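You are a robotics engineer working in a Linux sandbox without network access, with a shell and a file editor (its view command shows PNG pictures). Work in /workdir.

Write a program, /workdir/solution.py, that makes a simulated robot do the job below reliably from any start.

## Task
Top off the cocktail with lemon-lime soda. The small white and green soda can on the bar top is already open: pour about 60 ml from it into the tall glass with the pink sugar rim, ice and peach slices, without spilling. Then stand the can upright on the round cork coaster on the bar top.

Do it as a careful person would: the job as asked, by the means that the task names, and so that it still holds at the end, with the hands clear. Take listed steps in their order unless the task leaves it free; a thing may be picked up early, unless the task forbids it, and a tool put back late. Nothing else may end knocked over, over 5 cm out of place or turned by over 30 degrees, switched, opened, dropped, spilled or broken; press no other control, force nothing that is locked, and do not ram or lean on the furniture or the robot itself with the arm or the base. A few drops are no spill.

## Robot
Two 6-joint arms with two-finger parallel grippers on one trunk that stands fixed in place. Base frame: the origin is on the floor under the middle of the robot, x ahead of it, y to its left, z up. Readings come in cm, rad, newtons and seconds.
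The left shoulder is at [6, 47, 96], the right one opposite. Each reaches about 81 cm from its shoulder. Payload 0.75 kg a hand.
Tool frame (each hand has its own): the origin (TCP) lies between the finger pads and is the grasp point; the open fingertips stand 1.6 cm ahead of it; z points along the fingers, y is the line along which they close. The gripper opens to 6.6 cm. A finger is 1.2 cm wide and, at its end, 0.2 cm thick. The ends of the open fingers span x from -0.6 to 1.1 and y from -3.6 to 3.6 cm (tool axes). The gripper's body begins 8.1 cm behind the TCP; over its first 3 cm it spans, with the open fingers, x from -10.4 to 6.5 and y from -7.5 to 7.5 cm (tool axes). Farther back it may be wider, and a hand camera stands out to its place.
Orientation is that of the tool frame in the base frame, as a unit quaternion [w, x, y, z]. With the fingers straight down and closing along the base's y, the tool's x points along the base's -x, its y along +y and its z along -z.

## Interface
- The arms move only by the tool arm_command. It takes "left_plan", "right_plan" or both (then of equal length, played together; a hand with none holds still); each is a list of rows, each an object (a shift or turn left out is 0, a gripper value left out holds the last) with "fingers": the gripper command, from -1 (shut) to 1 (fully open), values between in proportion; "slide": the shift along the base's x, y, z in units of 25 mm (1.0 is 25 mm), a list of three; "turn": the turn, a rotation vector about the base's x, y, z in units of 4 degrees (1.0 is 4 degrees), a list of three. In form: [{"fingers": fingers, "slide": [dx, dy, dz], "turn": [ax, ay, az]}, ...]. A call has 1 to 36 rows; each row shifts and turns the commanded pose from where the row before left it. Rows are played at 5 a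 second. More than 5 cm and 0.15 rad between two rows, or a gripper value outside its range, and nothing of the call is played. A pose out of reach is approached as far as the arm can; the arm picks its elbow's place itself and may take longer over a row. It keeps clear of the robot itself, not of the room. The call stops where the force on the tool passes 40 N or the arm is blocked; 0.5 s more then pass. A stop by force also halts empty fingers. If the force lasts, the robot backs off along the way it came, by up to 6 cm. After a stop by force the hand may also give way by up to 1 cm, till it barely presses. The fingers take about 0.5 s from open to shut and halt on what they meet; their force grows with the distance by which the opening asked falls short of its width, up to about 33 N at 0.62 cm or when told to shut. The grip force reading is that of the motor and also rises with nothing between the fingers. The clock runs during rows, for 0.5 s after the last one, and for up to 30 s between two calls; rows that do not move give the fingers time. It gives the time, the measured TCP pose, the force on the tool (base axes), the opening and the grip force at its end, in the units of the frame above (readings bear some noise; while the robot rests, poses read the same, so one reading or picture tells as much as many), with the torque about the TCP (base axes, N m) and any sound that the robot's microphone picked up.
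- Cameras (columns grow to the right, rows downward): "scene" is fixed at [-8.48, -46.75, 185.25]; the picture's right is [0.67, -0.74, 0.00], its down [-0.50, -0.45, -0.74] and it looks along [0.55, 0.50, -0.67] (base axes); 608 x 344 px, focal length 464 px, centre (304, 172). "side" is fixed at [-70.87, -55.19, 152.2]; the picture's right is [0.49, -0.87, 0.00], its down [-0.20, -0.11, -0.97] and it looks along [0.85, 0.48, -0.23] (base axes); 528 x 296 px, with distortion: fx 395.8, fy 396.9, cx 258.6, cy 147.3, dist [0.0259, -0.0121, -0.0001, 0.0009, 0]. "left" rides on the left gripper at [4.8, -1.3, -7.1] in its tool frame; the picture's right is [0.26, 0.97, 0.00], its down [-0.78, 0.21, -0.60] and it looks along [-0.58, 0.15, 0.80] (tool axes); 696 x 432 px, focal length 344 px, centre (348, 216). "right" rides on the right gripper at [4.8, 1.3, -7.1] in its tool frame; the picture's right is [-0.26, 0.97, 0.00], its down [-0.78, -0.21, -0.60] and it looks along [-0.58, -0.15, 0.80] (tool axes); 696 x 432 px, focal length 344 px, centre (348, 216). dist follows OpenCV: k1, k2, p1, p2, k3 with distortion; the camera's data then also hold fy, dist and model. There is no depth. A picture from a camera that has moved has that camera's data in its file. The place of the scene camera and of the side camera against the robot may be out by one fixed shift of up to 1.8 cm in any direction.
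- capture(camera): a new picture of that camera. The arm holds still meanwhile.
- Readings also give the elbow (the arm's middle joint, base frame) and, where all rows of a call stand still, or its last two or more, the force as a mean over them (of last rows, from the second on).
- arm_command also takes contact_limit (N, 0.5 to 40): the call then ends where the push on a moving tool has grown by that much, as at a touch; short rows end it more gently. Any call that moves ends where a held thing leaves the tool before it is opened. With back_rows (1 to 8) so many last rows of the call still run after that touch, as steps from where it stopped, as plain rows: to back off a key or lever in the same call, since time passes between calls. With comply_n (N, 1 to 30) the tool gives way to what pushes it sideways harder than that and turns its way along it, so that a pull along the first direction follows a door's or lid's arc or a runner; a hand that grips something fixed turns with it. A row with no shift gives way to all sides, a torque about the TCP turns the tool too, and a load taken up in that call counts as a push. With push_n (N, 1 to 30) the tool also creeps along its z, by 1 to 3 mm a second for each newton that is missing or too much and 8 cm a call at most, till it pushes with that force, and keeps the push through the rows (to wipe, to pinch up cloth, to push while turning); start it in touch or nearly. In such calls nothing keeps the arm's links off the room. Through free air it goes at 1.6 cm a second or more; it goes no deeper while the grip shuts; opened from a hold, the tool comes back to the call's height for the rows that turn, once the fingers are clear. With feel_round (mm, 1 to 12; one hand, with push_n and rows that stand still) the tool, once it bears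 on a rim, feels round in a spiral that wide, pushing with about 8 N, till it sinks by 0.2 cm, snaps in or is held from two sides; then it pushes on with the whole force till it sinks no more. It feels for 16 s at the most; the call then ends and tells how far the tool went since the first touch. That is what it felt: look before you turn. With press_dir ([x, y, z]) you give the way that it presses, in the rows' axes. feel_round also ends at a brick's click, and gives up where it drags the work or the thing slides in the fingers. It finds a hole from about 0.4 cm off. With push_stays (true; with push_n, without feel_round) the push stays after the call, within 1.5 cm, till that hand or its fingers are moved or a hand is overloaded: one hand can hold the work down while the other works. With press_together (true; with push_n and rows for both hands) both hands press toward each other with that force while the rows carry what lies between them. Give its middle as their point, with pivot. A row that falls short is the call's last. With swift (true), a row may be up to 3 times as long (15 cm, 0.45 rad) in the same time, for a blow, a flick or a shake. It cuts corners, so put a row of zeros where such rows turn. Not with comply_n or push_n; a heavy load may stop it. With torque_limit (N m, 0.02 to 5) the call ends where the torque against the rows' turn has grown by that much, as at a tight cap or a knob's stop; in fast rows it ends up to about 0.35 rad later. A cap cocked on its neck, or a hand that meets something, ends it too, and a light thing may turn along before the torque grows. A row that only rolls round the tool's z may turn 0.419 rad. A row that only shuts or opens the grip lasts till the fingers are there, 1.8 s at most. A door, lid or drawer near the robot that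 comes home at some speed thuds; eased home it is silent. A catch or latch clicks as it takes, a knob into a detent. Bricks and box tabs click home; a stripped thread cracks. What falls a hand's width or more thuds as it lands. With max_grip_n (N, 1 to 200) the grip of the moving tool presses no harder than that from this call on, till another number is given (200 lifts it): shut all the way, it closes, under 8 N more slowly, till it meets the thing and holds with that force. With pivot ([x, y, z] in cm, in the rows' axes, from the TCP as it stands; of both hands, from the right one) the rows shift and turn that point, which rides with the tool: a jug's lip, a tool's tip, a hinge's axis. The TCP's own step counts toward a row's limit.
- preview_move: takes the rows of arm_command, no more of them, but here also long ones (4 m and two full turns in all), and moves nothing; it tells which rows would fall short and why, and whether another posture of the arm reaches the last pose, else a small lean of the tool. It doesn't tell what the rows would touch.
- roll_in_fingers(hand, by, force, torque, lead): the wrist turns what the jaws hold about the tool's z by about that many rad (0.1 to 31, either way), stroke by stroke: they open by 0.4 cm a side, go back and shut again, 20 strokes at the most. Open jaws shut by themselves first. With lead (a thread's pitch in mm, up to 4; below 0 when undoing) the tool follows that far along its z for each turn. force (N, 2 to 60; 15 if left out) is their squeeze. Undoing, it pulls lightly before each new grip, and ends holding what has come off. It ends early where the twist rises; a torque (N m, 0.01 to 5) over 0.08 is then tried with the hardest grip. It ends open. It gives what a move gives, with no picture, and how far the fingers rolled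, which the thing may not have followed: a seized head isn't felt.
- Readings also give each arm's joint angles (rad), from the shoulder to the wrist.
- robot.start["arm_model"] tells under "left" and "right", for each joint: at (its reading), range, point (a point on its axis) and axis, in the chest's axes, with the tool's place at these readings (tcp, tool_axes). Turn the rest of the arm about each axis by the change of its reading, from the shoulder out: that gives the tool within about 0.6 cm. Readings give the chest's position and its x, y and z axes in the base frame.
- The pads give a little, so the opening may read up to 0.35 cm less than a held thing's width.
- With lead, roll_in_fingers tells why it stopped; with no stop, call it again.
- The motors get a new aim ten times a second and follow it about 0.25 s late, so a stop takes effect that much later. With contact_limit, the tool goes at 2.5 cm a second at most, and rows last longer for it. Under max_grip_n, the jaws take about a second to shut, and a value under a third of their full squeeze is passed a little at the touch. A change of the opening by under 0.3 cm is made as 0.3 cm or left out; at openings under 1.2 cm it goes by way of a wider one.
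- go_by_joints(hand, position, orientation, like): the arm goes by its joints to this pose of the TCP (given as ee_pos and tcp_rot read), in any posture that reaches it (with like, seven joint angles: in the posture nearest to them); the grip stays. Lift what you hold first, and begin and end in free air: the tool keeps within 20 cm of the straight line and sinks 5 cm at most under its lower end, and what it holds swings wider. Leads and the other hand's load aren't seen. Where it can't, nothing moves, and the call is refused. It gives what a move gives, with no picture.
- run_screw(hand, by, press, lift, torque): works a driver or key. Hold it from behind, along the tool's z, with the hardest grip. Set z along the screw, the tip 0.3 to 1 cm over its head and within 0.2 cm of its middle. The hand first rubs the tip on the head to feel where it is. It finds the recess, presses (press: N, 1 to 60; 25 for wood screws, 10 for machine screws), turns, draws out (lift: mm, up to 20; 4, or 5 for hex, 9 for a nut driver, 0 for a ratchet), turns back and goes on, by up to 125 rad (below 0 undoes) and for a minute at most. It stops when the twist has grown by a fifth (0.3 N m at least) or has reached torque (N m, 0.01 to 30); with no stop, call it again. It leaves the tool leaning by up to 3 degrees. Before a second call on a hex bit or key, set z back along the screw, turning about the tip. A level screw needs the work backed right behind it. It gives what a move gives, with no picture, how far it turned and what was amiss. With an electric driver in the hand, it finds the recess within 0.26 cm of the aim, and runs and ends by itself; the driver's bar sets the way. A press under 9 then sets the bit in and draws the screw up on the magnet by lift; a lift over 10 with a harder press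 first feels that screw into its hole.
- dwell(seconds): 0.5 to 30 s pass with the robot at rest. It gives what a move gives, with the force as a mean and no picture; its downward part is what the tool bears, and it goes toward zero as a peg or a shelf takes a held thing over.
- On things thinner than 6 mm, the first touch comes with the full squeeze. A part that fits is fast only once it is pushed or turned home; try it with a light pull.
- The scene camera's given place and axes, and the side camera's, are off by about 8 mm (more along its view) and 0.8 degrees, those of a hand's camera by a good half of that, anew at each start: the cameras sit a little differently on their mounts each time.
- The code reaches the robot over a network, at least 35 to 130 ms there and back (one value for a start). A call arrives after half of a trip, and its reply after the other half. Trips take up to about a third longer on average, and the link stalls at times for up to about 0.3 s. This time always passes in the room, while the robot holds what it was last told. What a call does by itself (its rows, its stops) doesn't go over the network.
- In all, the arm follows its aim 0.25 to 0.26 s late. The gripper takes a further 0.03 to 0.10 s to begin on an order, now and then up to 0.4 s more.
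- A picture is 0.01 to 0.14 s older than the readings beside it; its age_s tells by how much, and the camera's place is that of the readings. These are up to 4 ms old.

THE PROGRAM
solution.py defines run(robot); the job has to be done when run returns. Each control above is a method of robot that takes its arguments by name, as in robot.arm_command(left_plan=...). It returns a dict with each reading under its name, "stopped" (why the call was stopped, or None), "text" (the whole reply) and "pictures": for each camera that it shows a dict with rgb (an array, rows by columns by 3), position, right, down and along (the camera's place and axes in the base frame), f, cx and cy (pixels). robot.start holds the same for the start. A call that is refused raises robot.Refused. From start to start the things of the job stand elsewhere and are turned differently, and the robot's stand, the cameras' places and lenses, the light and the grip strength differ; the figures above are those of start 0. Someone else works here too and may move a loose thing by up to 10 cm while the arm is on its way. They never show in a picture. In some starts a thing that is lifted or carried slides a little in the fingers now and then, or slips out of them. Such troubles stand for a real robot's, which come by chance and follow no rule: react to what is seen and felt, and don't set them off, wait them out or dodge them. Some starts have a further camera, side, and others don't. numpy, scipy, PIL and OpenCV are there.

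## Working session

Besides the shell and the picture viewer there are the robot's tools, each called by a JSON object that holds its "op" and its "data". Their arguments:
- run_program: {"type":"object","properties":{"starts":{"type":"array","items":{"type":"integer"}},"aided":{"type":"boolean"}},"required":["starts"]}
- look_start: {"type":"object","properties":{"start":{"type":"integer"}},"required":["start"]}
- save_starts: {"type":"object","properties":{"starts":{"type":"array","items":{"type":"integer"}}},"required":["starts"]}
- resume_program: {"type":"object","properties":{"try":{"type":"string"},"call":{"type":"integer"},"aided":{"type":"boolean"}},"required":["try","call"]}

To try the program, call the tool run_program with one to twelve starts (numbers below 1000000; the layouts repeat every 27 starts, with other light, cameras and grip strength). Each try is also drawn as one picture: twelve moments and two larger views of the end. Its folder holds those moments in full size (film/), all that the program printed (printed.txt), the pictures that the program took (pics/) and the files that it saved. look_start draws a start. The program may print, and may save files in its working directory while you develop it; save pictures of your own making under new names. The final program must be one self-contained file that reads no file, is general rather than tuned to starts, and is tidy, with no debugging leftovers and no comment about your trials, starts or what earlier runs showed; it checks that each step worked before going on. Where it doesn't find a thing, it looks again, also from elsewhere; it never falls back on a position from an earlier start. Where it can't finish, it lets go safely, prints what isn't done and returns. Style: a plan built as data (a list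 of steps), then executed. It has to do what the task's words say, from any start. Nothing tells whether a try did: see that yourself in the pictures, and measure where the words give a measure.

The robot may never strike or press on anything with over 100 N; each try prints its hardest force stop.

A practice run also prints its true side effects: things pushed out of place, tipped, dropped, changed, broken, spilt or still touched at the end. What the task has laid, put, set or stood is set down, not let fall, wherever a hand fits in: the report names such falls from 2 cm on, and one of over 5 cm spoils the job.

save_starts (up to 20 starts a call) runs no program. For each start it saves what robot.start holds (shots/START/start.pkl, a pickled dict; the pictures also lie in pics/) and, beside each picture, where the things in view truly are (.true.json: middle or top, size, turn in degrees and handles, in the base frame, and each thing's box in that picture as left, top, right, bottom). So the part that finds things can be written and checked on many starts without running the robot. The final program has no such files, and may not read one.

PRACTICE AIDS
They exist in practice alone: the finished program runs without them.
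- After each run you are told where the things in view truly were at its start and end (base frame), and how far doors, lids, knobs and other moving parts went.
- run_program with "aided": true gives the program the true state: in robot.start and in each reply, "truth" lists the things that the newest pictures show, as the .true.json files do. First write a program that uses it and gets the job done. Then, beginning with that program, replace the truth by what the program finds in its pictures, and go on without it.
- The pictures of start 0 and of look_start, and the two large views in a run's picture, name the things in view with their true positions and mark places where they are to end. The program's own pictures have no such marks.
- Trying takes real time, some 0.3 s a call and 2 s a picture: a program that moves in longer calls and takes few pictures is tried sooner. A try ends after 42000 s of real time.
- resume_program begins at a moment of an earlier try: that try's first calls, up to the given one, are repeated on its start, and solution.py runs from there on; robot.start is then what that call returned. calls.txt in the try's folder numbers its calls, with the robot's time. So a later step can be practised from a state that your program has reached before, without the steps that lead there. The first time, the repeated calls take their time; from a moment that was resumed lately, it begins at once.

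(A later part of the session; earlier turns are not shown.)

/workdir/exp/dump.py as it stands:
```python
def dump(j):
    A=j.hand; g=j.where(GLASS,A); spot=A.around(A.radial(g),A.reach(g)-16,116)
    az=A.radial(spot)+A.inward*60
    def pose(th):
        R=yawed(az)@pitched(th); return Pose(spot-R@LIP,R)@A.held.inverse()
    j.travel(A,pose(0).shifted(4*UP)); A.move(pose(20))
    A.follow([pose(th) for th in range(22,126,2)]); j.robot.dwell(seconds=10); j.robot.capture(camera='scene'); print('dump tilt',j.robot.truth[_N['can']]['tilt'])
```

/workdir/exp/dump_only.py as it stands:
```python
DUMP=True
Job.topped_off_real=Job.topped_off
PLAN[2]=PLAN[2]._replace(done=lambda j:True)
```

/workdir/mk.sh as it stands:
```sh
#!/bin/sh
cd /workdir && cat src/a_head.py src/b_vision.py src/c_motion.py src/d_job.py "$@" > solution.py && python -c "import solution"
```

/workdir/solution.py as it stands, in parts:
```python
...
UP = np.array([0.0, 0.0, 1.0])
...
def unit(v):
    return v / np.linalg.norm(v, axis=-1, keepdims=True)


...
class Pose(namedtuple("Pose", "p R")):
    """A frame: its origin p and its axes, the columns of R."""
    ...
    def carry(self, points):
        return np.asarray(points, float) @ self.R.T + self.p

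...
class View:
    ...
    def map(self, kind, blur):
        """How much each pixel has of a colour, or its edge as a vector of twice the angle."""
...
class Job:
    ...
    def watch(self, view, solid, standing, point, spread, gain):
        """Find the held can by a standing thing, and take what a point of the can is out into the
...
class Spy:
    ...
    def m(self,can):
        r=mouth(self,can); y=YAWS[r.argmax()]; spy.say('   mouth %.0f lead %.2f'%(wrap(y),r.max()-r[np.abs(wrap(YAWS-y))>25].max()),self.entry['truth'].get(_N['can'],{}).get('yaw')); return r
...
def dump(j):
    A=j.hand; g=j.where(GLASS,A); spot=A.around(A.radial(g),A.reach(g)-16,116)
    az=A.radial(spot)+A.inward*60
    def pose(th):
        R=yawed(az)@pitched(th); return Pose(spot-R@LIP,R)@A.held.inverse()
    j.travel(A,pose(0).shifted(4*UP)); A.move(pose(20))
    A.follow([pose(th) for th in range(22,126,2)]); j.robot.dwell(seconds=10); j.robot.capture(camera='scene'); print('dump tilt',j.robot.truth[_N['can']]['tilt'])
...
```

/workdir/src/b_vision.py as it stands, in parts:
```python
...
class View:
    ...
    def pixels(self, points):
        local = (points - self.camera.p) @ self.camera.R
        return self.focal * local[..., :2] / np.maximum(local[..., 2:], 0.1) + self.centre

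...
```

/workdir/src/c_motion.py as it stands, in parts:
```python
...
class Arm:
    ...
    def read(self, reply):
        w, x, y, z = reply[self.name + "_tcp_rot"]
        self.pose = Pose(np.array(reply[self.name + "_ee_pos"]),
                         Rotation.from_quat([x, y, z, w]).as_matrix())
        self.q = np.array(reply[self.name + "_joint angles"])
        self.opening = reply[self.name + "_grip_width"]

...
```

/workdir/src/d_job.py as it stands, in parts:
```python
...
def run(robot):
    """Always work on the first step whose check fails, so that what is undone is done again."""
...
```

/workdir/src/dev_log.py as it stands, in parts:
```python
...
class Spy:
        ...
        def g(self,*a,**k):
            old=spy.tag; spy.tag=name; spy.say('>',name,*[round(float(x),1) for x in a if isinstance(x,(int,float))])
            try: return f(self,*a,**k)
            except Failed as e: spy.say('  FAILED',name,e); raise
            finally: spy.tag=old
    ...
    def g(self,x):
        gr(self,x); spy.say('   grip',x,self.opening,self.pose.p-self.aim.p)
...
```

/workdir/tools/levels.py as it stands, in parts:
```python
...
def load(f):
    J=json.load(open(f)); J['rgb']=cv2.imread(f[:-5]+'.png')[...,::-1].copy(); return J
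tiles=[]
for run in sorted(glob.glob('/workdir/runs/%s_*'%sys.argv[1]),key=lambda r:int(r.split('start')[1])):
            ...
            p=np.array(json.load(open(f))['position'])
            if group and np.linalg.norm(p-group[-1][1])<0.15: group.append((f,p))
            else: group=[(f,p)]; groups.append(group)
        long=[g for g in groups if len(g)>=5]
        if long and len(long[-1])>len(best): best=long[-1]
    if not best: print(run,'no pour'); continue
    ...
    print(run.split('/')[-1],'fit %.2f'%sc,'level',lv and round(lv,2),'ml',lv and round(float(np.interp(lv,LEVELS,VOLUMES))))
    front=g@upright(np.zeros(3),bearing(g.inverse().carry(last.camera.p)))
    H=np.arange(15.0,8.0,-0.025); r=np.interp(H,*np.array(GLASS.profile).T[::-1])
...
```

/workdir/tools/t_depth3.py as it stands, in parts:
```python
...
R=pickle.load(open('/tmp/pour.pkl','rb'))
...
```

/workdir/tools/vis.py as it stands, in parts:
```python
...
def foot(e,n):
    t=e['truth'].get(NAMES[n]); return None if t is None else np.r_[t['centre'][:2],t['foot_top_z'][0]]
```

View /workdir/view/a.png

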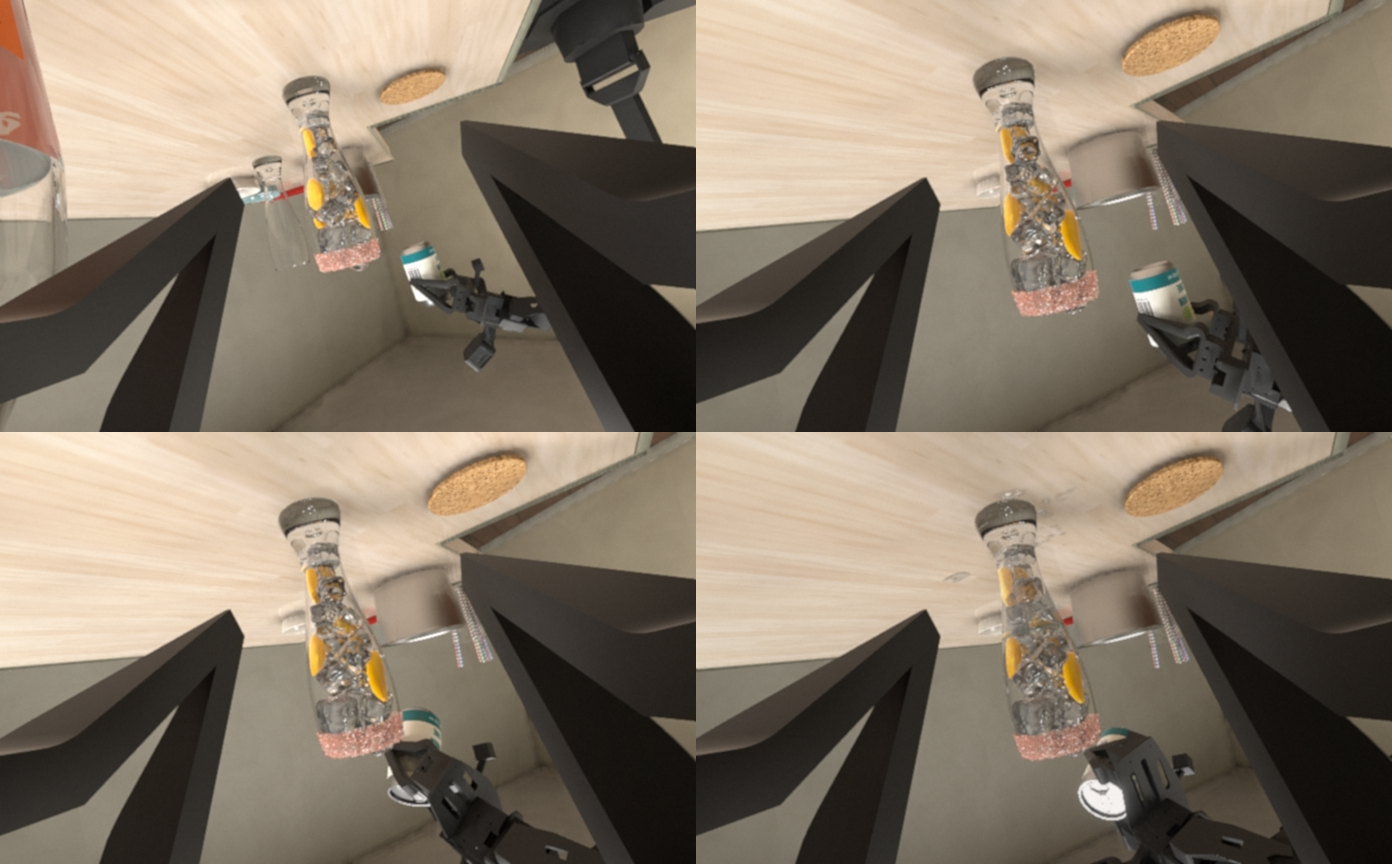

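```bash
cd /workdir && python - <<'E'
import re
t=open('tools/levels.py').read()
t=t.replace("np.linalg.norm(p-group[-1][1])<0.15","np.linalg.norm(p-group[-1][1])<0.3")
t=t.replace("if long and len(long[-1])>len(best): best=long[-1]","long=[g for g in long if len(g)>=7 and np.linalg.norm(g[0][1]-g[-1][1])<1.5 and g[0][1][2]<116]\n        if long and len(long[-1])>len(best): best=long[-1]")
t=t.replace("    front=g@","""    foot=last.pixels(g.p[None])[0].astype(int); pad=lambda v:np.pad(v.rgb,((200,200),(200,200),(0,0)))
    c=pad(last)[foot[1]+200-70:foot[1]+200+90,foot[0]+200-150:foot[0]+200+150][::-1,::-1,::-1].astype(np.uint8); c=cv2.resize(c,None,fx=1.5,fy=1.5)
    cv2.putText(c,run.split('start')[1],(2,16),0,0.6,(0,0,255),1); feet.append(c)
    front=g@""").replace("tiles=[]","tiles=[]; feet=[]")
t+="""while len(feet)%3: feet.append(feet[0]*0)
cv2.imwrite('/workdir/view/feet.png',np.vstack([np.hstack(feet[i:i+3]) for i in range(0,len(feet),3)]))
"""
open('tools/levels.py','w').write(t)
E
python tools/levels.py 030 | tr '\n' ';'
```

```text
030_start211 fit 1.32 level 11.65 ml 59;030_start212 fit 1.28 level 11.65 ml 59;030_start213 fit 1.34 level 11.85 ml 63;030_start214 fit 1.33 level 11.65 ml 59;030_start215 fit 1.25 level 11.6 ml 59;030_start216 fit 1.23 level 11.7 ml 60;030_start217 fit 1.27 level 11.6 ml 59;030_start218 fit 1.35 level 11.65 ml 59;030_start219 fit 1.28 level 11.9 ml 64;030_start220 fit 1.36 level 11.65 ml 59;030_start221 fit 1.34 level 11.65 ml 59;030_start222 fit 1.33 level 11.65 ml 59;
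```

View /workdir/view/feet.png

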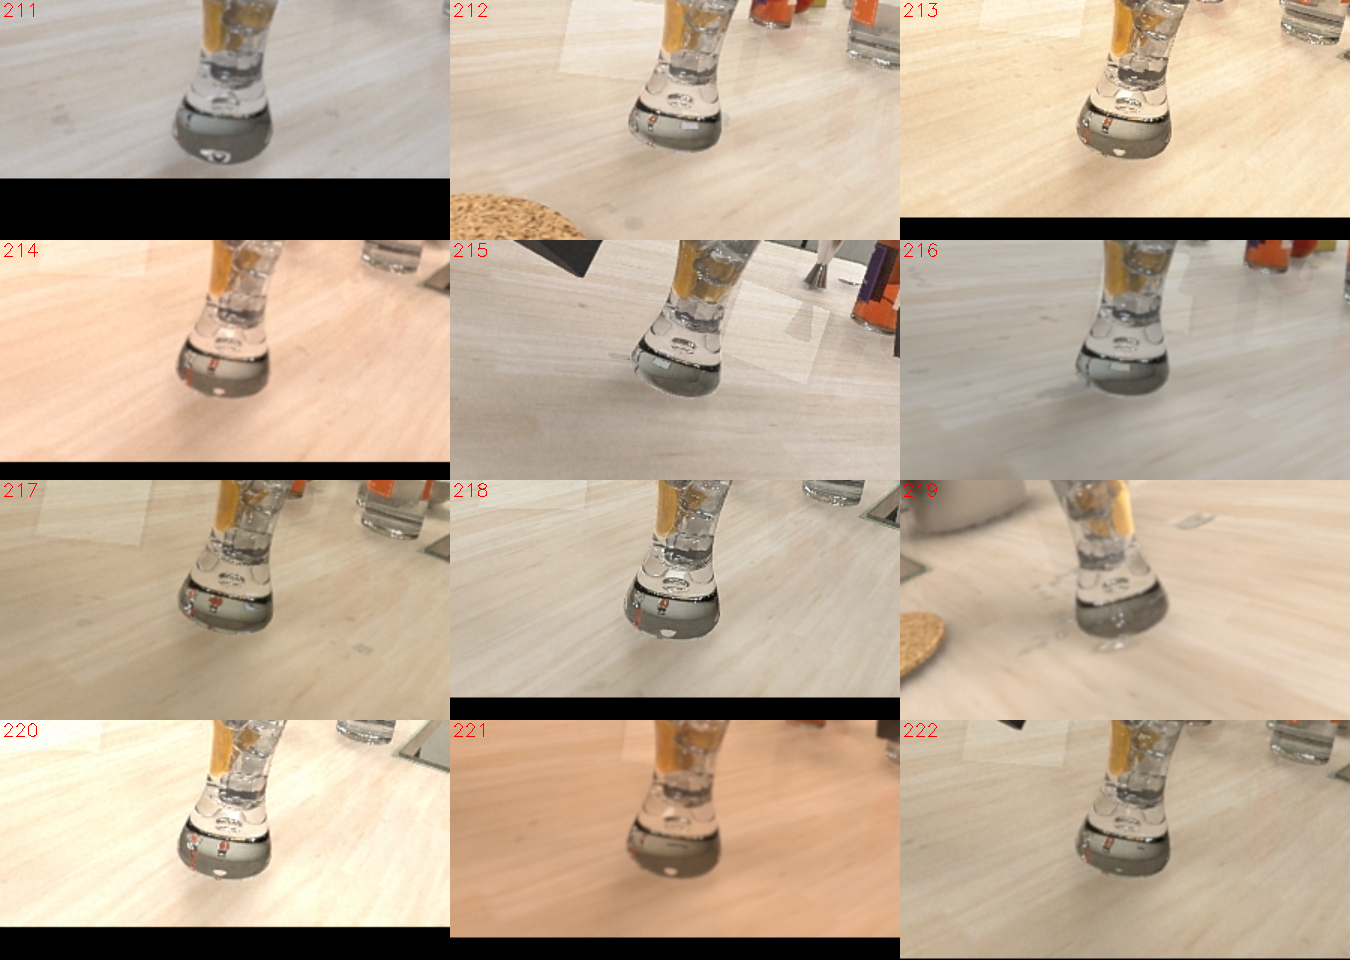

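```bash
cd /workdir && python - <<'E'
import glob,json,numpy as np,cv2
ims=[]
for n in (127,131,136,140,144,149,153,158,162,166):
    im=cv2.imread('runs/030_start219/pics/%03d_right.png'%n)[::-1,::-1][:400,230:470].copy()
    cv2.putText(im,str(n),(2,16),0,0.6,(0,0,255),1); ims.append(cv2.resize(im,None,fx=1.15,fy=1.15))
cv2.imwrite('view/a.png',np.vstack([np.hstack(ims[:5]),np.hstack(ims[5:])]))
E
```

```text
(no output)
```

View /workdir/view/a.png

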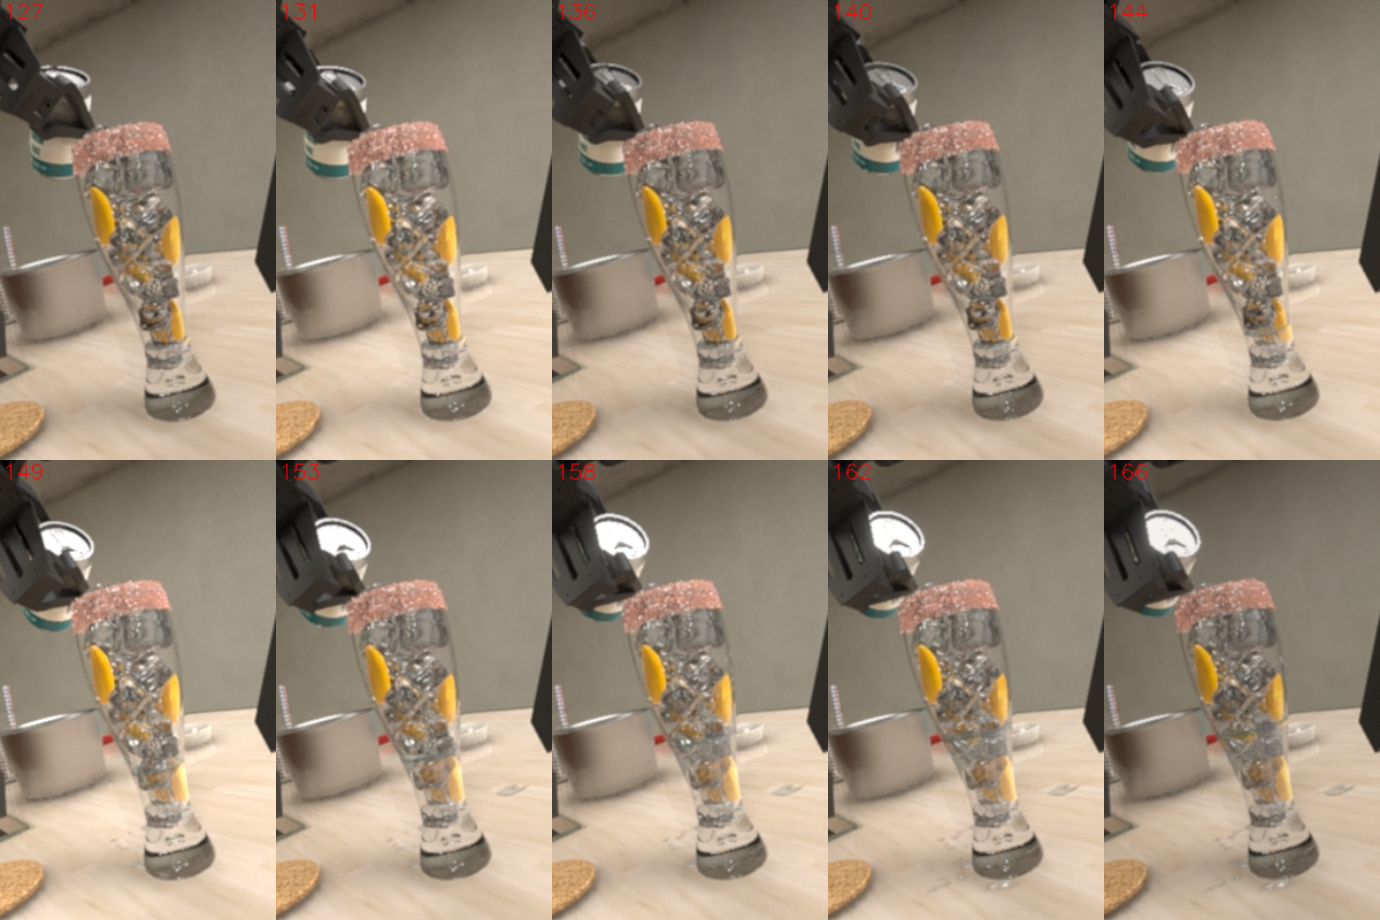

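{"op": "run_program", "data": {"starts": [219,211], "aided": true}}

```text
start 219: the program ran to its end; ended at 250 s after 165 calls; force stops 0; side effects: spilled 105 ml or g; something was spilt; picture: runs/031_start219/film.png
truly, at the start (base frame, cm): lemon-lime soda can middle [33.4, -6.0, 99.4], turned -24.0 degrees; sugar-rimmed glass middle [54.4, 13.8, 105.8], turned 90.0 degrees; coaster middle [41.6, 26.3, 94.8], turned 66.0 degrees; pour spout middle [61.0, -32.0, 125.2], turned 114.0 degrees; peach slice middle [59.8, -47.0, 95.8], turned -90.0 degrees; peach schnapps bottle middle [61.0, -32.0, 109.1], turned 114.0 degrees; ice cube middle [63.5, 51.0, 101.2], turned 84.0 degrees; pour spout middle [56.0, -21.8, 124.6], turned 114.0 degrees; peach bowl middle [62.0, -47.0, 97.3], turned 90.0 degrees; peach vodka bottle middle [56.0, -21.8, 108.8], turned 114.0 degrees; ice bucket middle [63.5, 56.0, 100.5], turned 90.0 degrees; ice cube middle [64.0, 57.4, 100.6], turned 156.0 degrees; peach slice middle [64.2, -47.0, 95.8], turned 90.0 degrees; ice cube middle [53.7, 15.1, 116.6], turned 97.0 degrees; ice cube middle [67.2, 50.6, 101.5], turned 123.0 degrees; ice cube middle [67.0, 57.0, 99.0], turned 60.0 degrees
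truly, at the end (base frame, cm): lemon-lime soda can middle [41.4, 26.0, 100.1], turned -87.0 degrees; sugar-rimmed glass middle [54.4, 13.8, 105.8], turned 90.0 degrees; coaster middle [41.6, 26.3, 94.8], turned 66.0 degrees; pour spout middle [56.0, -21.8, 124.6], turned 114.0 degrees; ice cube middle [53.7, 15.1, 116.5], turned 97.0 degrees; peach vodka bottle middle [56.0, -21.8, 108.8], turned 114.0 degrees; pour spout middle [61.0, -32.0, 125.2], turned 114.0 degrees; peach schnapps bottle middle [61.0, -32.0, 109.1], turned 114.0 degrees; peach slice middle [59.8, -47.0, 95.8], turned -90.0 degrees
truly, parts that move: ring pull turns from 0 (shut) to 85 (open) degrees: -0 at the start, -0 to -0 on the way, -0 at the end
dump tilt 123
About 62 ml of soda are in the glass.
calls 165 clock 250.1

start 211: the program ran to its end; ended at 255 s after 172 calls; force stops 0; side effects: spilled 143 ml or g; something was spilt; picture: runs/031_start211/film.png
truly, at the start (base frame, cm): lemon-lime soda can middle [36.2, -39.0, 99.4], turned 172.0 degrees; sugar-rimmed glass middle [54.4, -11.2, 105.8], turned 90.0 degrees; coaster middle [44.7, 1.8, 94.8], turned -30.0 degrees; pour spout middle [56.0, -46.8, 124.6], turned 114.0 degrees; peach vodka bottle middle [56.0, -46.8, 108.8], turned 114.0 degrees; paper straw middle [57.2, 49.9, 105.3], turned -165.0 degrees; paper straw middle [57.0, 51.3, 105.3], turned 166.0 degrees; paper straw middle [57.3, 52.1, 105.3], turned 154.0 degrees; paper straw middle [57.8, 48.8, 105.3], turned -132.0 degrees; paper straw middle [57.8, 52.9, 105.3], turned 143.0 degrees; paper straw middle [58.5, 53.5, 105.3], turned 130.0 degrees; paper straw middle [61.8, 48.4, 105.3], turned -46.0 degrees; pint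 glass middle [60.1, 50.9, 102.0], turned 90.0 degrees; pour spout middle [61.0, -57.0, 125.2], turned 114.0 degrees; peach schnapps bottle middle [61.0, -57.0, 109.1], turned 114.0 degrees; ice cube middle [57.2, 31.2, 99.5], turned 94.0 degrees
truly, at the end (base frame, cm): lemon-lime soda can middle [44.2, 1.9, 100.0], turned 104.0 degrees; sugar-rimmed glass middle [54.4, -11.2, 105.8], turned 90.0 degrees; coaster middle [44.8, 1.9, 94.8], turned -30.0 degrees; ice cube middle [53.7, -9.9, 116.5], turned 97.0 degrees; pour spout middle [56.0, -46.8, 124.6], turned 114.0 degrees; ring pull middle [44.4, 1.0, 104.8], turned to -0.0 degrees (shut 0.0, open 85.0); peach vodka bottle middle [56.0, -46.8, 108.8], turned 114.0 degrees; ice cube middle [57.2, 31.2, 99.5], turned 94.0 degrees; ice cube middle [58.5, 26.6, 100.1], turned 48.0 degrees; ice cube middle [58.1, 28.0, 97.6], turned 106.0 degrees; ice cube middle [61.1, 25.3, 99.2], turned 108.0 degrees; paper straw middle [57.8, 48.8, 105.3], turned -132.0 degrees; paper straw middle [57.2, 49.9, 105.3], turned -165.0 degrees; ice cube middle [63.5, 26.0, 101.2], turned 84.0 degrees
truly, parts that move: ring pull turns from 0 (shut) to 85 (open) degrees: -0 at the start, -0 to -0 on the way, -0 at the end
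dump tilt 122
About 62 ml of soda are in the glass.
calls 172 clock 254.8
```

```bash
cd /workdir && grep -a "WATCH\|LEVEL" runs/031_start219/dev.txt | cut -c1-140 | tail -44; ./mk.sh src/dev_log.py exp/dump.py exp/dump_only.py && echo built
```

```text
61    WATCH tilt 0 seen 0.5 true err [0.63 1.83 0.01] -> [0.47 1.56 0.33] grip 5.1/1.7 F 13 elb 1.52
66    WATCH tilt 0 seen 0.7 true err [0.45 1.44 0.33] -> [0.99 1.45 0.35] grip 5.1/1.8 F 14 elb 1.41
69    LEVEL None best 5.65 (0.38, next 0.30)
70    WATCH tilt 11 seen 0.2 true err [1.03 1.47 0.33] -> [1.11 1.45 0.2 ] grip 5.1/1.7 F 22 elb 1.04
73    LEVEL None best 5.70 (0.46, next 0.27)
74    WATCH tilt 22 seen 0.0 true err [1.07 1.52 0.13] -> [1.07 1.52 0.13] grip 5.1/1.7 F 2 elb 0.99
77    LEVEL None best 5.55 (0.44, next 0.26)
78    WATCH tilt 26 seen 0.0 true err [1.07 1.51 0.04] -> [1.07 1.51 0.04] grip 5.1/1.7 F 2 elb 1.00
81    LEVEL None best 5.50 (0.37, next 0.27)
82    WATCH tilt 29 seen 0.0 true err [1.13 1.44 0.13] -> [1.13 1.44 0.13] grip 5.1/1.7 F 3 elb 1.00
85    LEVEL None best 5.55 (0.38, next 0.29)
86    WATCH tilt 32 seen 0.0 true err [1.11 1.47 0.11] -> [1.11 1.47 0.11] grip 5.1/1.7 F 4 elb 1.01
89    LEVEL None best 5.70 (0.44, next 0.27)
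90    WATCH tilt 36 seen 0.3 true err [1.07 1.49 0.13] -> [ 1.13  1.48 -0.01] grip 5.1/1.7 F 11 elb 1.02
93    LEVEL None best 5.70 (0.47, next 0.30)
94    WATCH tilt 40 seen 0.2 true err [ 1.18  1.51 -0.02] -> [1.17 1.49 0.07] grip 5.1/1.7 F 4 elb 1.02
97    LEVEL None best 5.70 (0.43, next 0.28)
98    WATCH tilt 43 seen 0.2 true err [1.18 1.45 0.11] -> [1.09 1.51 0.08] grip 5.1/1.7 F 12 elb 1.02
101    LEVEL None best 5.65 (0.42, next 0.25)
102    WATCH tilt 46 seen 0.1 true err [ 1.1   1.46 -0.03] -> [ 1.06  1.48 -0.02] grip 5.1/1.7 F 19 elb 1.02
105    LEVEL None best 5.65 (0.47, next 0.29)
106    WATCH tilt 50 seen 0.4 true err [1.07 1.53 0.  ] -> [1.05 1.32 0.06] grip 5.1/1.6 F 11 elb 1.02
109    LEVEL 5.7 best 5.70 (0.54, next 0.28)
110    WATCH tilt 54 seen 0.3 true err [0.96 1.33 0.2 ] -> [0.96 1.16 0.15] grip 5.1/1.8 F 16 elb 1.00
113    LEVEL 6.8 best 6.80 (0.73, next 0.30)
114    WATCH tilt 57 seen 0.1 true err [0.96 1.07 0.2 ] -> [0.99 1.   0.2 ] grip 5.1/1.8 F 19 elb 1.00
117    LEVEL 8.45 best 8.45 (0.72, next 0.32)
118    WATCH tilt 60 seen 0.3 true err [1.03 1.02 0.16] -> [1.12 0.95 0.23] grip 5.1/1.8 F 22 elb 0.99
121    LEVEL 9.6 best 9.60 (0.68, next 0.30)
122    WATCH tilt 64 seen 0.2 true err [1.08 0.95 0.34] -> [1.02 1.   0.25] grip 5.1/1.8 F 8 elb 0.97
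125    LEVEL 10.8 best 10.80 (0.73, next 0.45)
126    WATCH tilt 68 seen 0.0 true err [1.09 1.04 0.13] -> [1.09 1.04 0.13] grip 5.1/1.7 F 5 elb 0.97
129    LEVEL 11.75 best 11.75 (0.87, next 0.48)
130    WATCH tilt 70 seen 0.0 true err [1.06 0.97 0.08] -> [1.06 0.97 0.08] grip 5.1/1.8 F 13 elb 0.97
132    LEVEL 11.8 best 11.80 (0.87, next 0.45)
144    WATCH tilt 0 seen 0.4 true err [-0.24  0.31 -0.06] -> [-0.15 -0.09 -0.1 ] grip 5.1/3.0 F 15 elb 2.06
148    WATCH tilt 0 seen 0.2 true err [-0.28 -0.11 -0.27] -> [-0.31 -0.03 -0.08] grip 5.1/3.2 F 6 elb 2.15
151    WATCH tilt 0 seen 0.1 true err [-0.33 -0.07 -0.12] -> [-0.28 -0.09 -0.07] grip 5.1/3.2 F 4 elb 2.17
built
```

{"op": "run_program", "data": {"starts": [219,211], "aided": true}}

```text
start 219: the program ran to its end; ended at 417 s after 219 calls; force stops 0; side effects: soda tipped; spilled 166 ml or g; something was spilt; picture: runs/032_start219/film.png
truly, at the start (base frame, cm): lemon-lime soda can middle [33.4, -6.0, 99.4], turned -24.0 degrees; sugar-rimmed glass middle [54.4, 13.8, 105.8], turned 90.0 degrees; coaster middle [41.6, 26.3, 94.8], turned 66.0 degrees; pour spout middle [61.0, -32.0, 125.2], turned 114.0 degrees; peach slice middle [59.8, -47.0, 95.8], turned -90.0 degrees; peach schnapps bottle middle [61.0, -32.0, 109.1], turned 114.0 degrees; ice cube middle [63.5, 51.0, 101.2], turned 84.0 degrees; pour spout middle [56.0, -21.8, 124.6], turned 114.0 degrees; peach bowl middle [62.0, -47.0, 97.3], turned 90.0 degrees; peach vodka bottle middle [56.0, -21.8, 108.8], turned 114.0 degrees; ice bucket middle [63.5, 56.0, 100.5], turned 90.0 degrees; ice cube middle [64.0, 57.4, 100.6], turned 156.0 degrees; peach slice middle [64.2, -47.0, 95.8], turned 90.0 degrees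; ice cube middle [53.7, 15.1, 116.6], turned 97.0 degrees; ice cube middle [67.2, 50.6, 101.5], turned 123.0 degrees; ice cube middle [67.0, 57.0, 99.0], turned 60.0 degrees
truly, at the end (base frame, cm): lemon-lime soda can middle [48.1, 34.6, 97.3], turned -14.0 degrees; sugar-rimmed glass middle [54.4, 13.8, 105.8], turned 90.0 degrees; coaster middle [41.6, 26.2, 94.8], turned 66.0 degrees; pour spout middle [56.0, -21.8, 124.6], turned 114.0 degrees; ice cube middle [53.7, 15.1, 116.6], turned 97.0 degrees; peach vodka bottle middle [56.0, -21.8, 108.8], turned 114.0 degrees; pour spout middle [61.0, -32.0, 125.2], turned 114.0 degrees; peach schnapps bottle middle [61.0, -32.0, 109.1], turned 114.0 degrees; peach slice middle [59.8, -47.0, 95.8], turned -90.0 degrees
truly, parts that move: ring pull turns from 0 (shut) to 85 (open) degrees: -0 at the start, -0 to -0 on the way, -0 at the end
dump tilt 123
Setback: the can does not stand well on the coaster.
Setback: the can is not where it was.
Setback: the can is not where it was.
Setback: the fingers missed the can.
Setback: the can is not where it was.
Setback: the can is not in sight.
Not done: find the glass, the can and the coaster; take the can; stand the can on the coaster.
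About 0 ml of soda are in the glass.
calls 219 clock 416.6

start 211: the program ran to its end; ended at 164 s after 90 calls; force stops 0; side effects: spilled 203 ml or g; something was spilt; picture: runs/032_start211/film.png
truly, at the start (base frame, cm): lemon-lime soda can middle [36.2, -39.0, 99.4], turned 172.0 degrees; sugar-rimmed glass middle [54.4, -11.2, 105.8], turned 90.0 degrees; coaster middle [44.7, 1.8, 94.8], turned -30.0 degrees; pour spout middle [56.0, -46.8, 124.6], turned 114.0 degrees; peach vodka bottle middle [56.0, -46.8, 108.8], turned 114.0 degrees; paper straw middle [57.2, 49.9, 105.3], turned -165.0 degrees; paper straw middle [57.0, 51.3, 105.3], turned 166.0 degrees; paper straw middle [57.3, 52.1, 105.3], turned 154.0 degrees; paper straw middle [57.8, 48.8, 105.3], turned -132.0 degrees; paper straw middle [57.8, 52.9, 105.3], turned 143.0 degrees; paper straw middle [58.5, 53.5, 105.3], turned 130.0 degrees; paper straw middle [61.8, 48.4, 105.3], turned -46.0 degrees; pint glass middle [60.1, 50.9, 102.0], turned 90.0 degrees; pour spout middle [61.0, -57.0, 125.2], turned 114.0 degrees; peach schnapps bottle middle [61.0, -57.0, 109.1], turned 114.0 degrees; ice cube middle [57.2, 31.2, 99.5], turned 94.0 degrees
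truly, at the end (base frame, cm): lemon-lime soda can middle [44.5, 1.7, 100.0], turned 106.0 degrees; sugar-rimmed glass middle [54.4, -11.2, 105.8], turned 90.0 degrees; coaster middle [44.8, 1.9, 94.8], turned -30.0 degrees; ice cube middle [55.1, -12.6, 113.9], turned 88.0 degrees; ice cube middle [53.7, -9.9, 116.6], turned 97.0 degrees; pour spout middle [56.0, -46.8, 124.6], turned 114.0 degrees; ring pull middle [44.7, 0.9, 104.8], turned to -0.0 degrees (shut 0.0, open 85.0); peach vodka bottle middle [56.0, -46.8, 108.8], turned 114.0 degrees; ice cube middle [57.2, 31.2, 99.5], turned 94.0 degrees; ice cube middle [58.5, 26.6, 100.1], turned 48.0 degrees; ice cube middle [58.1, 28.0, 97.6], turned 106.0 degrees; ice cube middle [61.1, 25.3, 99.2], turned 108.0 degrees; paper straw middle [57.8, 48.8, 105.3], turned -132.0 degrees; paper straw middle [57.2, 49.9, 105.3], turned -165.0 degrees; ice cube middle [63.5, 26.0, 101.2], turned 84.0 degrees
truly, parts that move: ring pull turns from 0 (shut) to 85 (open) degrees: -0 at the start, -0 to -0 on the way, -0 at the end
dump tilt 122
About 0 ml of soda are in the glass.
calls 90 clock 164.4
```

```bash
cd /workdir && ./mk.sh && cmp solution.py exp/solution_030.py && echo restored; grep -a -n "stand_on_coaster" runs/032_start219/dev.txt | head -3; grep -av "scene\|mouth" runs/032_start219/dev.txt | awk '/stand_on_coaster/{p=1} p' | cut -c1-175 | head -90
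```

```text
restored
48:60 > stand_on_coaster
69:86   FAILED stand_on_coaster the can does not stand well on the coaster
60 > stand_on_coaster
63    right coaster 0.67 moved [ 0.21  0.25 -0.81] lean 3 err [0.3  0.88 0.83] tilt 0
66    label 0.42
66    right coaster 0.61 moved [ 0.13 -0.01 -0.02] lean 3 err [0.43 0.86 0.8 ] tilt 0
66    right can 0.84 moved [ 2.9   5.48 -0.32] lean 3 err [0.02 0.82 1.06] tilt 1
66    WATCH tilt 0 seen 1.6 true err [ 2.84  5.24 -0.56] -> [ 2.2   4.54 -1.88] grip 5.1/2.3 F 15 elb 2.07
70    label 0.34
70    right coaster 0.49 moved [-0.09 -0.33  0.17] lean 3 err [0.21 0.55 1.  ] tilt 0
70    right can 0.75 moved [ 1.73  3.5  -1.52] lean 3 err [-0.21 -0.11  1.48] tilt 2
70    WATCH tilt 0 seen 0.3 true err [ 2.1   4.54 -2.19] -> [ 1.96  4.47 -2.42] grip 5.1/2.4 F 6 elb 2.20
74    label 0.38
74    right coaster 0.50 moved [ 0.08  0.03 -0.14] lean 3 err [0.38 0.91 0.69] tilt 0
74    right can 0.68 moved [ 1.    2.5  -0.72] lean 6 err [-0.98 -1.58  2.56] tilt 2
74    WATCH tilt 0 seen 0.5 true err [ 1.89  4.44 -2.48] -> [ 1.91  4.18 -2.92] grip 5.1/2.5 F 6 elb 2.22
82    touch sank 0.8 lag 1.65 -> 2.47 [-4.4, 2.8, 22.8]
82 > let_go
83    grip 1 6.56 [-0.06  0.19  0.28]
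86    right coaster 0.59 moved [ 0.09 -0.18  0.03] lean 3 err [0.39 0.8  0.86] tilt 0
86    right can 0.71 moved [2.67 5.   0.5 ] lean 2 err [-0.09  0.39  1.51] tilt 22
86   FAILED stand_on_coaster the can does not stand well on the coaster
86 > recover
87 > take_can
87 > put_back
87 > read_lid
90    left can 0.63 moved [-1.16 -1.76  1.8 ] lean 16 err [ 0.02 -0.01 -1.3 ] tilt 22
93    left can 0.54 moved [-2.81 -0.8   4.71] lean 6 err [-1.85  0.08  1.78] tilt 22
96    left can 0.84 moved [-1.44 -0.73  2.45] lean 13 err [-0.45  0.8  -0.58] tilt 22
99    left can 0.86 moved [0.26 0.07 2.35] lean 11 err [-0.43  0.74 -0.64] tilt 22
102    left can 0.41 moved [13.38  1.31  6.55] lean 6 err [13.14  1.46  3.63] tilt 22
105    left can 0.41 moved [11.23  1.76  7.16] lean 5 err [10.84  1.91  4.25] tilt 22
108    left can 0.72 moved [-0.48 -0.86  2.57] lean 15 err [-0.63  0.21 -0.51] tilt 22
111    left can 0.72 moved [ 0.   -0.71  2.12] lean 15 err [-0.47  0.36 -0.94] tilt 22
111   FAILED read_lid the can is not where it was
111   FAILED take_can the can is not where it was
111 > recover
111 > find_things
112 > look_over
115    right glass 1.14 moved [ 0.08 -0.31  1.  ] lean 1 err [0.32 0.96 1.81] tilt 0
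115    right coaster 0.59 moved [ 0.33  0.67 -1.01] lean 4 err [0.69 1.33 0.82] tilt 0
115    right can 0.84 moved [-3.8  43.67 -1.29] lean 4 err [1.61 3.26 0.08] tilt 22
116 > look_over
119    left coaster 0.63 moved [-2.28 -4.12  0.45] lean 1 err [-0.49  0.68 -2.  ] tilt 0
119    left glass 1.19 moved [-2.43 -0.88  0.45] lean 2 err [-1.13  0.69 -1.59] tilt 0
119    left can 0.85 moved [-0.81 -3.48  1.39] lean 14 err [-1.12  0.77 -0.77] tilt 22
120 > take_can
120 > put_back
120 > read_lid
123    left can 0.76 moved [ 0.29 -0.73  1.93] lean 17 err [-0.58  0.24 -0.3 ] tilt 22
126    left can 0.89 moved [0.3  0.95 1.48] lean 13 err [-0.34  0.8  -0.64] tilt 22
129    left can 0.49 moved [-1.02 -1.08  2.55] lean 15 err [-1.26 -0.07  0.37] tilt 22
132    left can 0.40 moved [-1.37 -7.87  3.99] lean 4 err [-2.45 -7.88  1.97] tilt 22
135    left can 0.64 moved [-0.29 -0.47  1.34] lean 13 err [-0.37  0.21 -0.79] tilt 22
138    left can 0.75 moved [ 0.03 -0.86  1.27] lean 16 err [-0.61  0.3  -0.93] tilt 22
138   FAILED read_lid the can is not where it was
138   FAILED take_can the can is not where it was
138 > recover
138 > find_things
139 > look_over
142    right glass 1.15 moved [ 0.08  0.2  -0.08] lean 1 err [0.32 1.07 1.73] tilt 0
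142    right coaster 0.56 moved [ 1.44  1.17 -0.74] lean 5 err [0.49 1.08 1.01] tilt 0
142    right can 0.85 moved [-3.97 43.52 -1.15] lean 4 err [1.49 3.34 0.14] tilt 22
143 > look_over
146    left coaster 0.65 moved [ 2.35  0.89 -0.46] lean 1 err [-0.53  0.7  -2.02] tilt 0
146    left glass 1.18 moved [-2.25 -0.99  0.31] lean 3 err [-0.87  0.6  -1.75] tilt 0
146    left can 0.86 moved [-0.68 -3.22  1.5 ] lean 15 err [-1.08  0.81 -0.83] tilt 22
147 > take_can
147 > put_back
147 > read_lid
150    left can 0.76 moved [ 0.1  -0.76  2.09] lean 18 err [-0.56  0.2  -0.31] tilt 22
153    left can 0.78 moved [ 0.09 -0.76  2.06] lean 17 err [-0.69  0.17 -0.32] tilt 22
156    left can 0.88 moved [0.47 0.98 1.63] lean 13 err [-0.34  0.84 -0.66] tilt 22
159    left can 0.44 moved [-0.28  0.03  2.29] lean 5 err [-0.93  0.28  0.1 ] tilt 22
162    left can 0.41 moved [ 0.2  -0.81  1.61] lean 2 err [-0.63 -1.1  -0.55] tilt 22
165    left can 0.75 moved [-0.43 -0.79  1.86] lean 15 err [-0.72  0.19 -0.46] tilt 22
168    left can 0.76 moved [-0.04 -0.85  1.4 ] lean 16 err [-0.61  0.31 -0.96] tilt 22
171    left can 0.77 moved [-0.23 -0.12  1.73] lean 17 err [-0.6   0.22 -0.65] tilt 22
171 > turn_can -68.5
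171 > grasp 40.5 48.0
174    mount [-0.01  0.05  0.09] 0.82
174    left can 1.02 moved [-0.08  1.19  0.58] lean 19 err [-0.02  1.29 -0.13] tilt 22
177    left can 1.15 moved [-0.11 -0.45  0.11] lean 21 err [-0.    0.94 -0.07] tilt 22
180    left can 1.18 moved [-0.02 -0.09  0.04] lean 22 err [ 0.04  0.89 -0.07] tilt 22
183    grip -1 0.0 [ 0.29 -0.37  1.14]
183   FAILED grasp the fingers missed the can
183   FAILED turn_can the fingers missed the can
183   FAILED take_can the fingers missed the can
183 > recover
183 > let_go
184    grip 1 6.6 [ 0.4  -0.2   0.82]
186 > take_can
```

View /workdir/runs/032_start219/film.png

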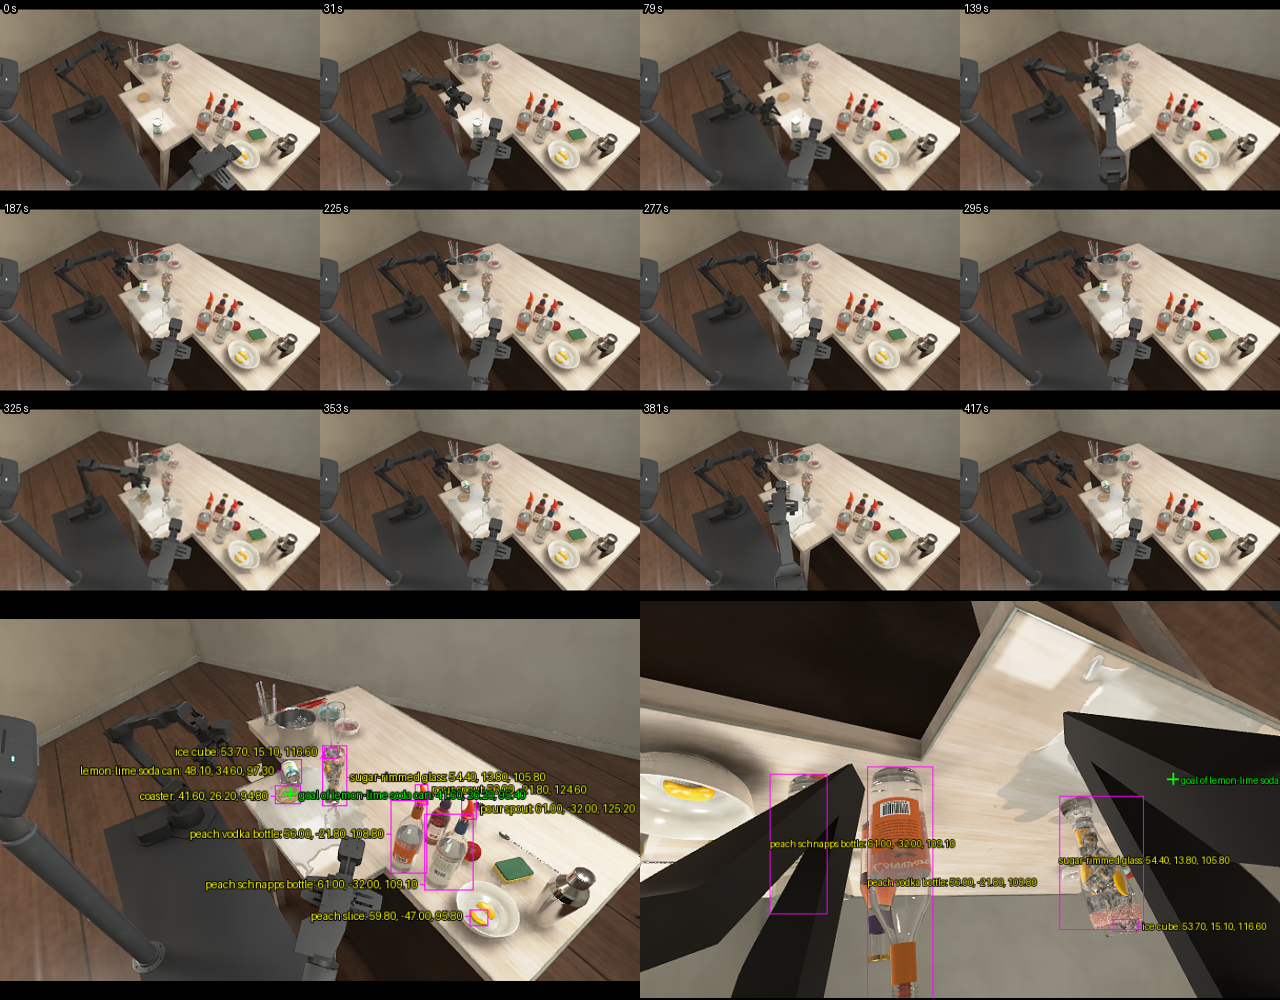

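```bash
cd /workdir && grep -av "mouth" runs/031_start219/dev.txt | cut -c1-150 | sed -n '1,24p'; echo ...; grep -a -B2 "WATCH" runs/031_start219/dev.txt | cut -c1-150 | head -16
cat > tools/t_watch.py <<'E'
import sys,glob,re,pickle,numpy as np
sys.path.insert(0,'/workdir')
from solution import *
out={}
for run in sorted(glob.glob('/workdir/runs/0*/dev.txt')):
    name=run.split('/')[-2]
    if int(name[:3])<22: continue
    t=open(run,errors='ignore').read()
    W={int(m[1]):(int(m[2]),np.array(m[3].split(),float),np.array(m[4].split(),float)) for m in re.finditer(r'(\d+) +WATCH tilt (\d+) .*true err \[(.*?)\] -> \[(.*?)\]',t)}
    G=[int(m[1]) for m in re.finditer(r'(\d+) +grip -1',t)]
    try: L=pickle.load(open(run[:-7]+'log.pkl','rb'))
    except Exception as e: print(name,e); continue
    seq=[]
    for n,(tilt,before,after) in W.items():
        c=[e for e in L if n-1<=e['n']<=n and len(e['fits'])>=2 and e['fits'][-1][0]=='can']
        if not c: continue
        e=c[0]; _,can,sc,guess,spread,sway,cam=e['fits'][-1]; st=e['fits'][-2]; can,guess,cam,stp=Pose(*can),Pose(*guess),Pose(*cam),Pose(*st[1])
        seq.append(dict(n=n,solid=st[0],tilt=tilt,true=before,after=after,score=sc,meas=stp.R.T@(can.carry(4.95*UP)-guess.carry(4.95*UP)),
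            depth=stp.R.T@unit(can.p-cam.p),dist=np.linalg.norm(can.p-cam.p),cam=e['cam'],spread=spread[0],grips=sum(g<n for g in G)))
    if seq: out[name]=seq
pickle.dump(out,open('/workdir/tools/watch.pkl','wb')); print(len(out),sum(map(len,out.values())))
E
python tools/t_watch.py
```

```text
0 > find_things
1    scene glass 0.92 moved [ 4.94 23.97  0.  ] lean 0 err [ 0.54  2.17 -0.02] tilt 0
1    scene can 0.66 moved [ 22.7  -11.91   0.  ] lean 0 err [ 39.3  -13.91   0.05] tilt 0
1    scene coaster 0.83 moved [-9.08 35.64  0.  ] lean 0 err [-0.68  1.34  0.  ] tilt 0
1 > look_over
4    scene glass 0.93 moved [-0.03 -0.04  0.  ] lean 0 err [ 0.51  2.13 -0.02] tilt 0
4    scene can 0.66 moved [ 22.82 -11.8    0.  ] lean 0 err [ 39.42 -13.8    0.05] tilt 0
4    scene coaster 0.82 moved [0.03 0.06 0.  ] lean 0 err [-0.65  1.4   0.  ] tilt 0
4    left coaster 0.97 moved [-0.19 -0.66 -1.44] lean 2 err [-0.85  0.73 -1.44] tilt 0
4    left glass 1.17 moved [-1.87 -0.75 -0.14] lean 3 err [-1.07  0.46 -1.62] tilt 0
4    left can 0.96 moved [-15.84   3.68  -0.81] lean 4 err [-1.14 -0.02 -2.35] tilt 0
5 > look_over
8    scene glass 0.93 moved [-0.   -0.01  0.  ] lean 0 err [ 0.51  2.12 -0.02] tilt 0
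8    scene can 0.59 moved [-1.94 -1.15  0.  ] lean 0 err [-1.18  0.52  0.05] tilt 0
8    scene coaster 0.21 moved [ 8.02 14.    0.  ] lean 0 err [ 7.37 15.4   0.  ] tilt 0
8    right glass 1.18 moved [-0.33 -1.    1.8 ] lean 1 err [-0.05  1.02  1.77] tilt 0
8    right coaster 0.91 moved [ 1.15  0.46 -0.48] lean 2 err [0.16 0.85 1.32] tilt 0
8    right can 0.58 moved [ 0.2   0.16 -0.93] lean 2 err [0.44 0.78 0.91] tilt 0
9 > take_can
9 > put_back
9 > read_lid
12    scene glass 0.93 moved [-0.    0.02  0.  ] lean 0 err [ 0.51  2.14 -0.02] tilt 0
12    scene can 0.60 moved [-1.91 -1.13  0.  ] lean 0 err [-1.14  0.54  0.05] tilt 0
12    left can 1.09 moved [0.94 0.87 0.98] lean 3 err [-0.18  1.01 -0.55] tilt 0
...
61    right glass 1.23 moved [ 0.02 -0.09 -0.02] lean 2 err [0.24 0.19 0.08] tilt 0
61    right can 1.01 moved [ 0.73  0.67 -0.24] lean 5 err [-0.47 -0.52 -0.83] tilt 2
61    WATCH tilt 0 seen 0.5 true err [0.63 1.83 0.01] -> [0.47 1.56 0.33] grip 5.1/1.7 F 13 elb 1.52
--
66    right glass 1.27 moved [-0.    0.01  0.  ] lean 2 err [-0.07  0.74  1.23] tilt 0
66    right can 0.98 moved [-0.32 -0.25 -0.06] lean 3 err [-1.3  -0.46  0.42] tilt 2
66    WATCH tilt 0 seen 0.7 true err [0.45 1.44 0.33] -> [0.99 1.45 0.35] grip 5.1/1.8 F 14 elb 1.41
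--
70    right glass 1.26 moved [-0.02 -0.03  0.02] lean 2 err [-0.09  0.68  1.25] tilt 0
70    right can 0.75 moved [1.22 1.72 0.43] lean 7 err [-0.19  1.68  1.11] tilt 11
70    WATCH tilt 11 seen 0.2 true err [1.03 1.47 0.33] -> [1.11 1.45 0.2 ] grip 5.1/1.7 F 22 elb 1.04
--
74    right glass 1.28 moved [-0.07 -0.04  0.02] lean 2 err [-0.08  0.7   1.25] tilt 0
74    right can 0.62 moved [-0.12 -0.33 -0.3 ] lean 19 err [-1.59 -0.55  0.59] tilt 21
74    WATCH tilt 22 seen 0.0 true err [1.07 1.52 0.13] -> [1.07 1.52 0.13] grip 5.1/1.7 F 2 elb 0.99
--
38 862
```

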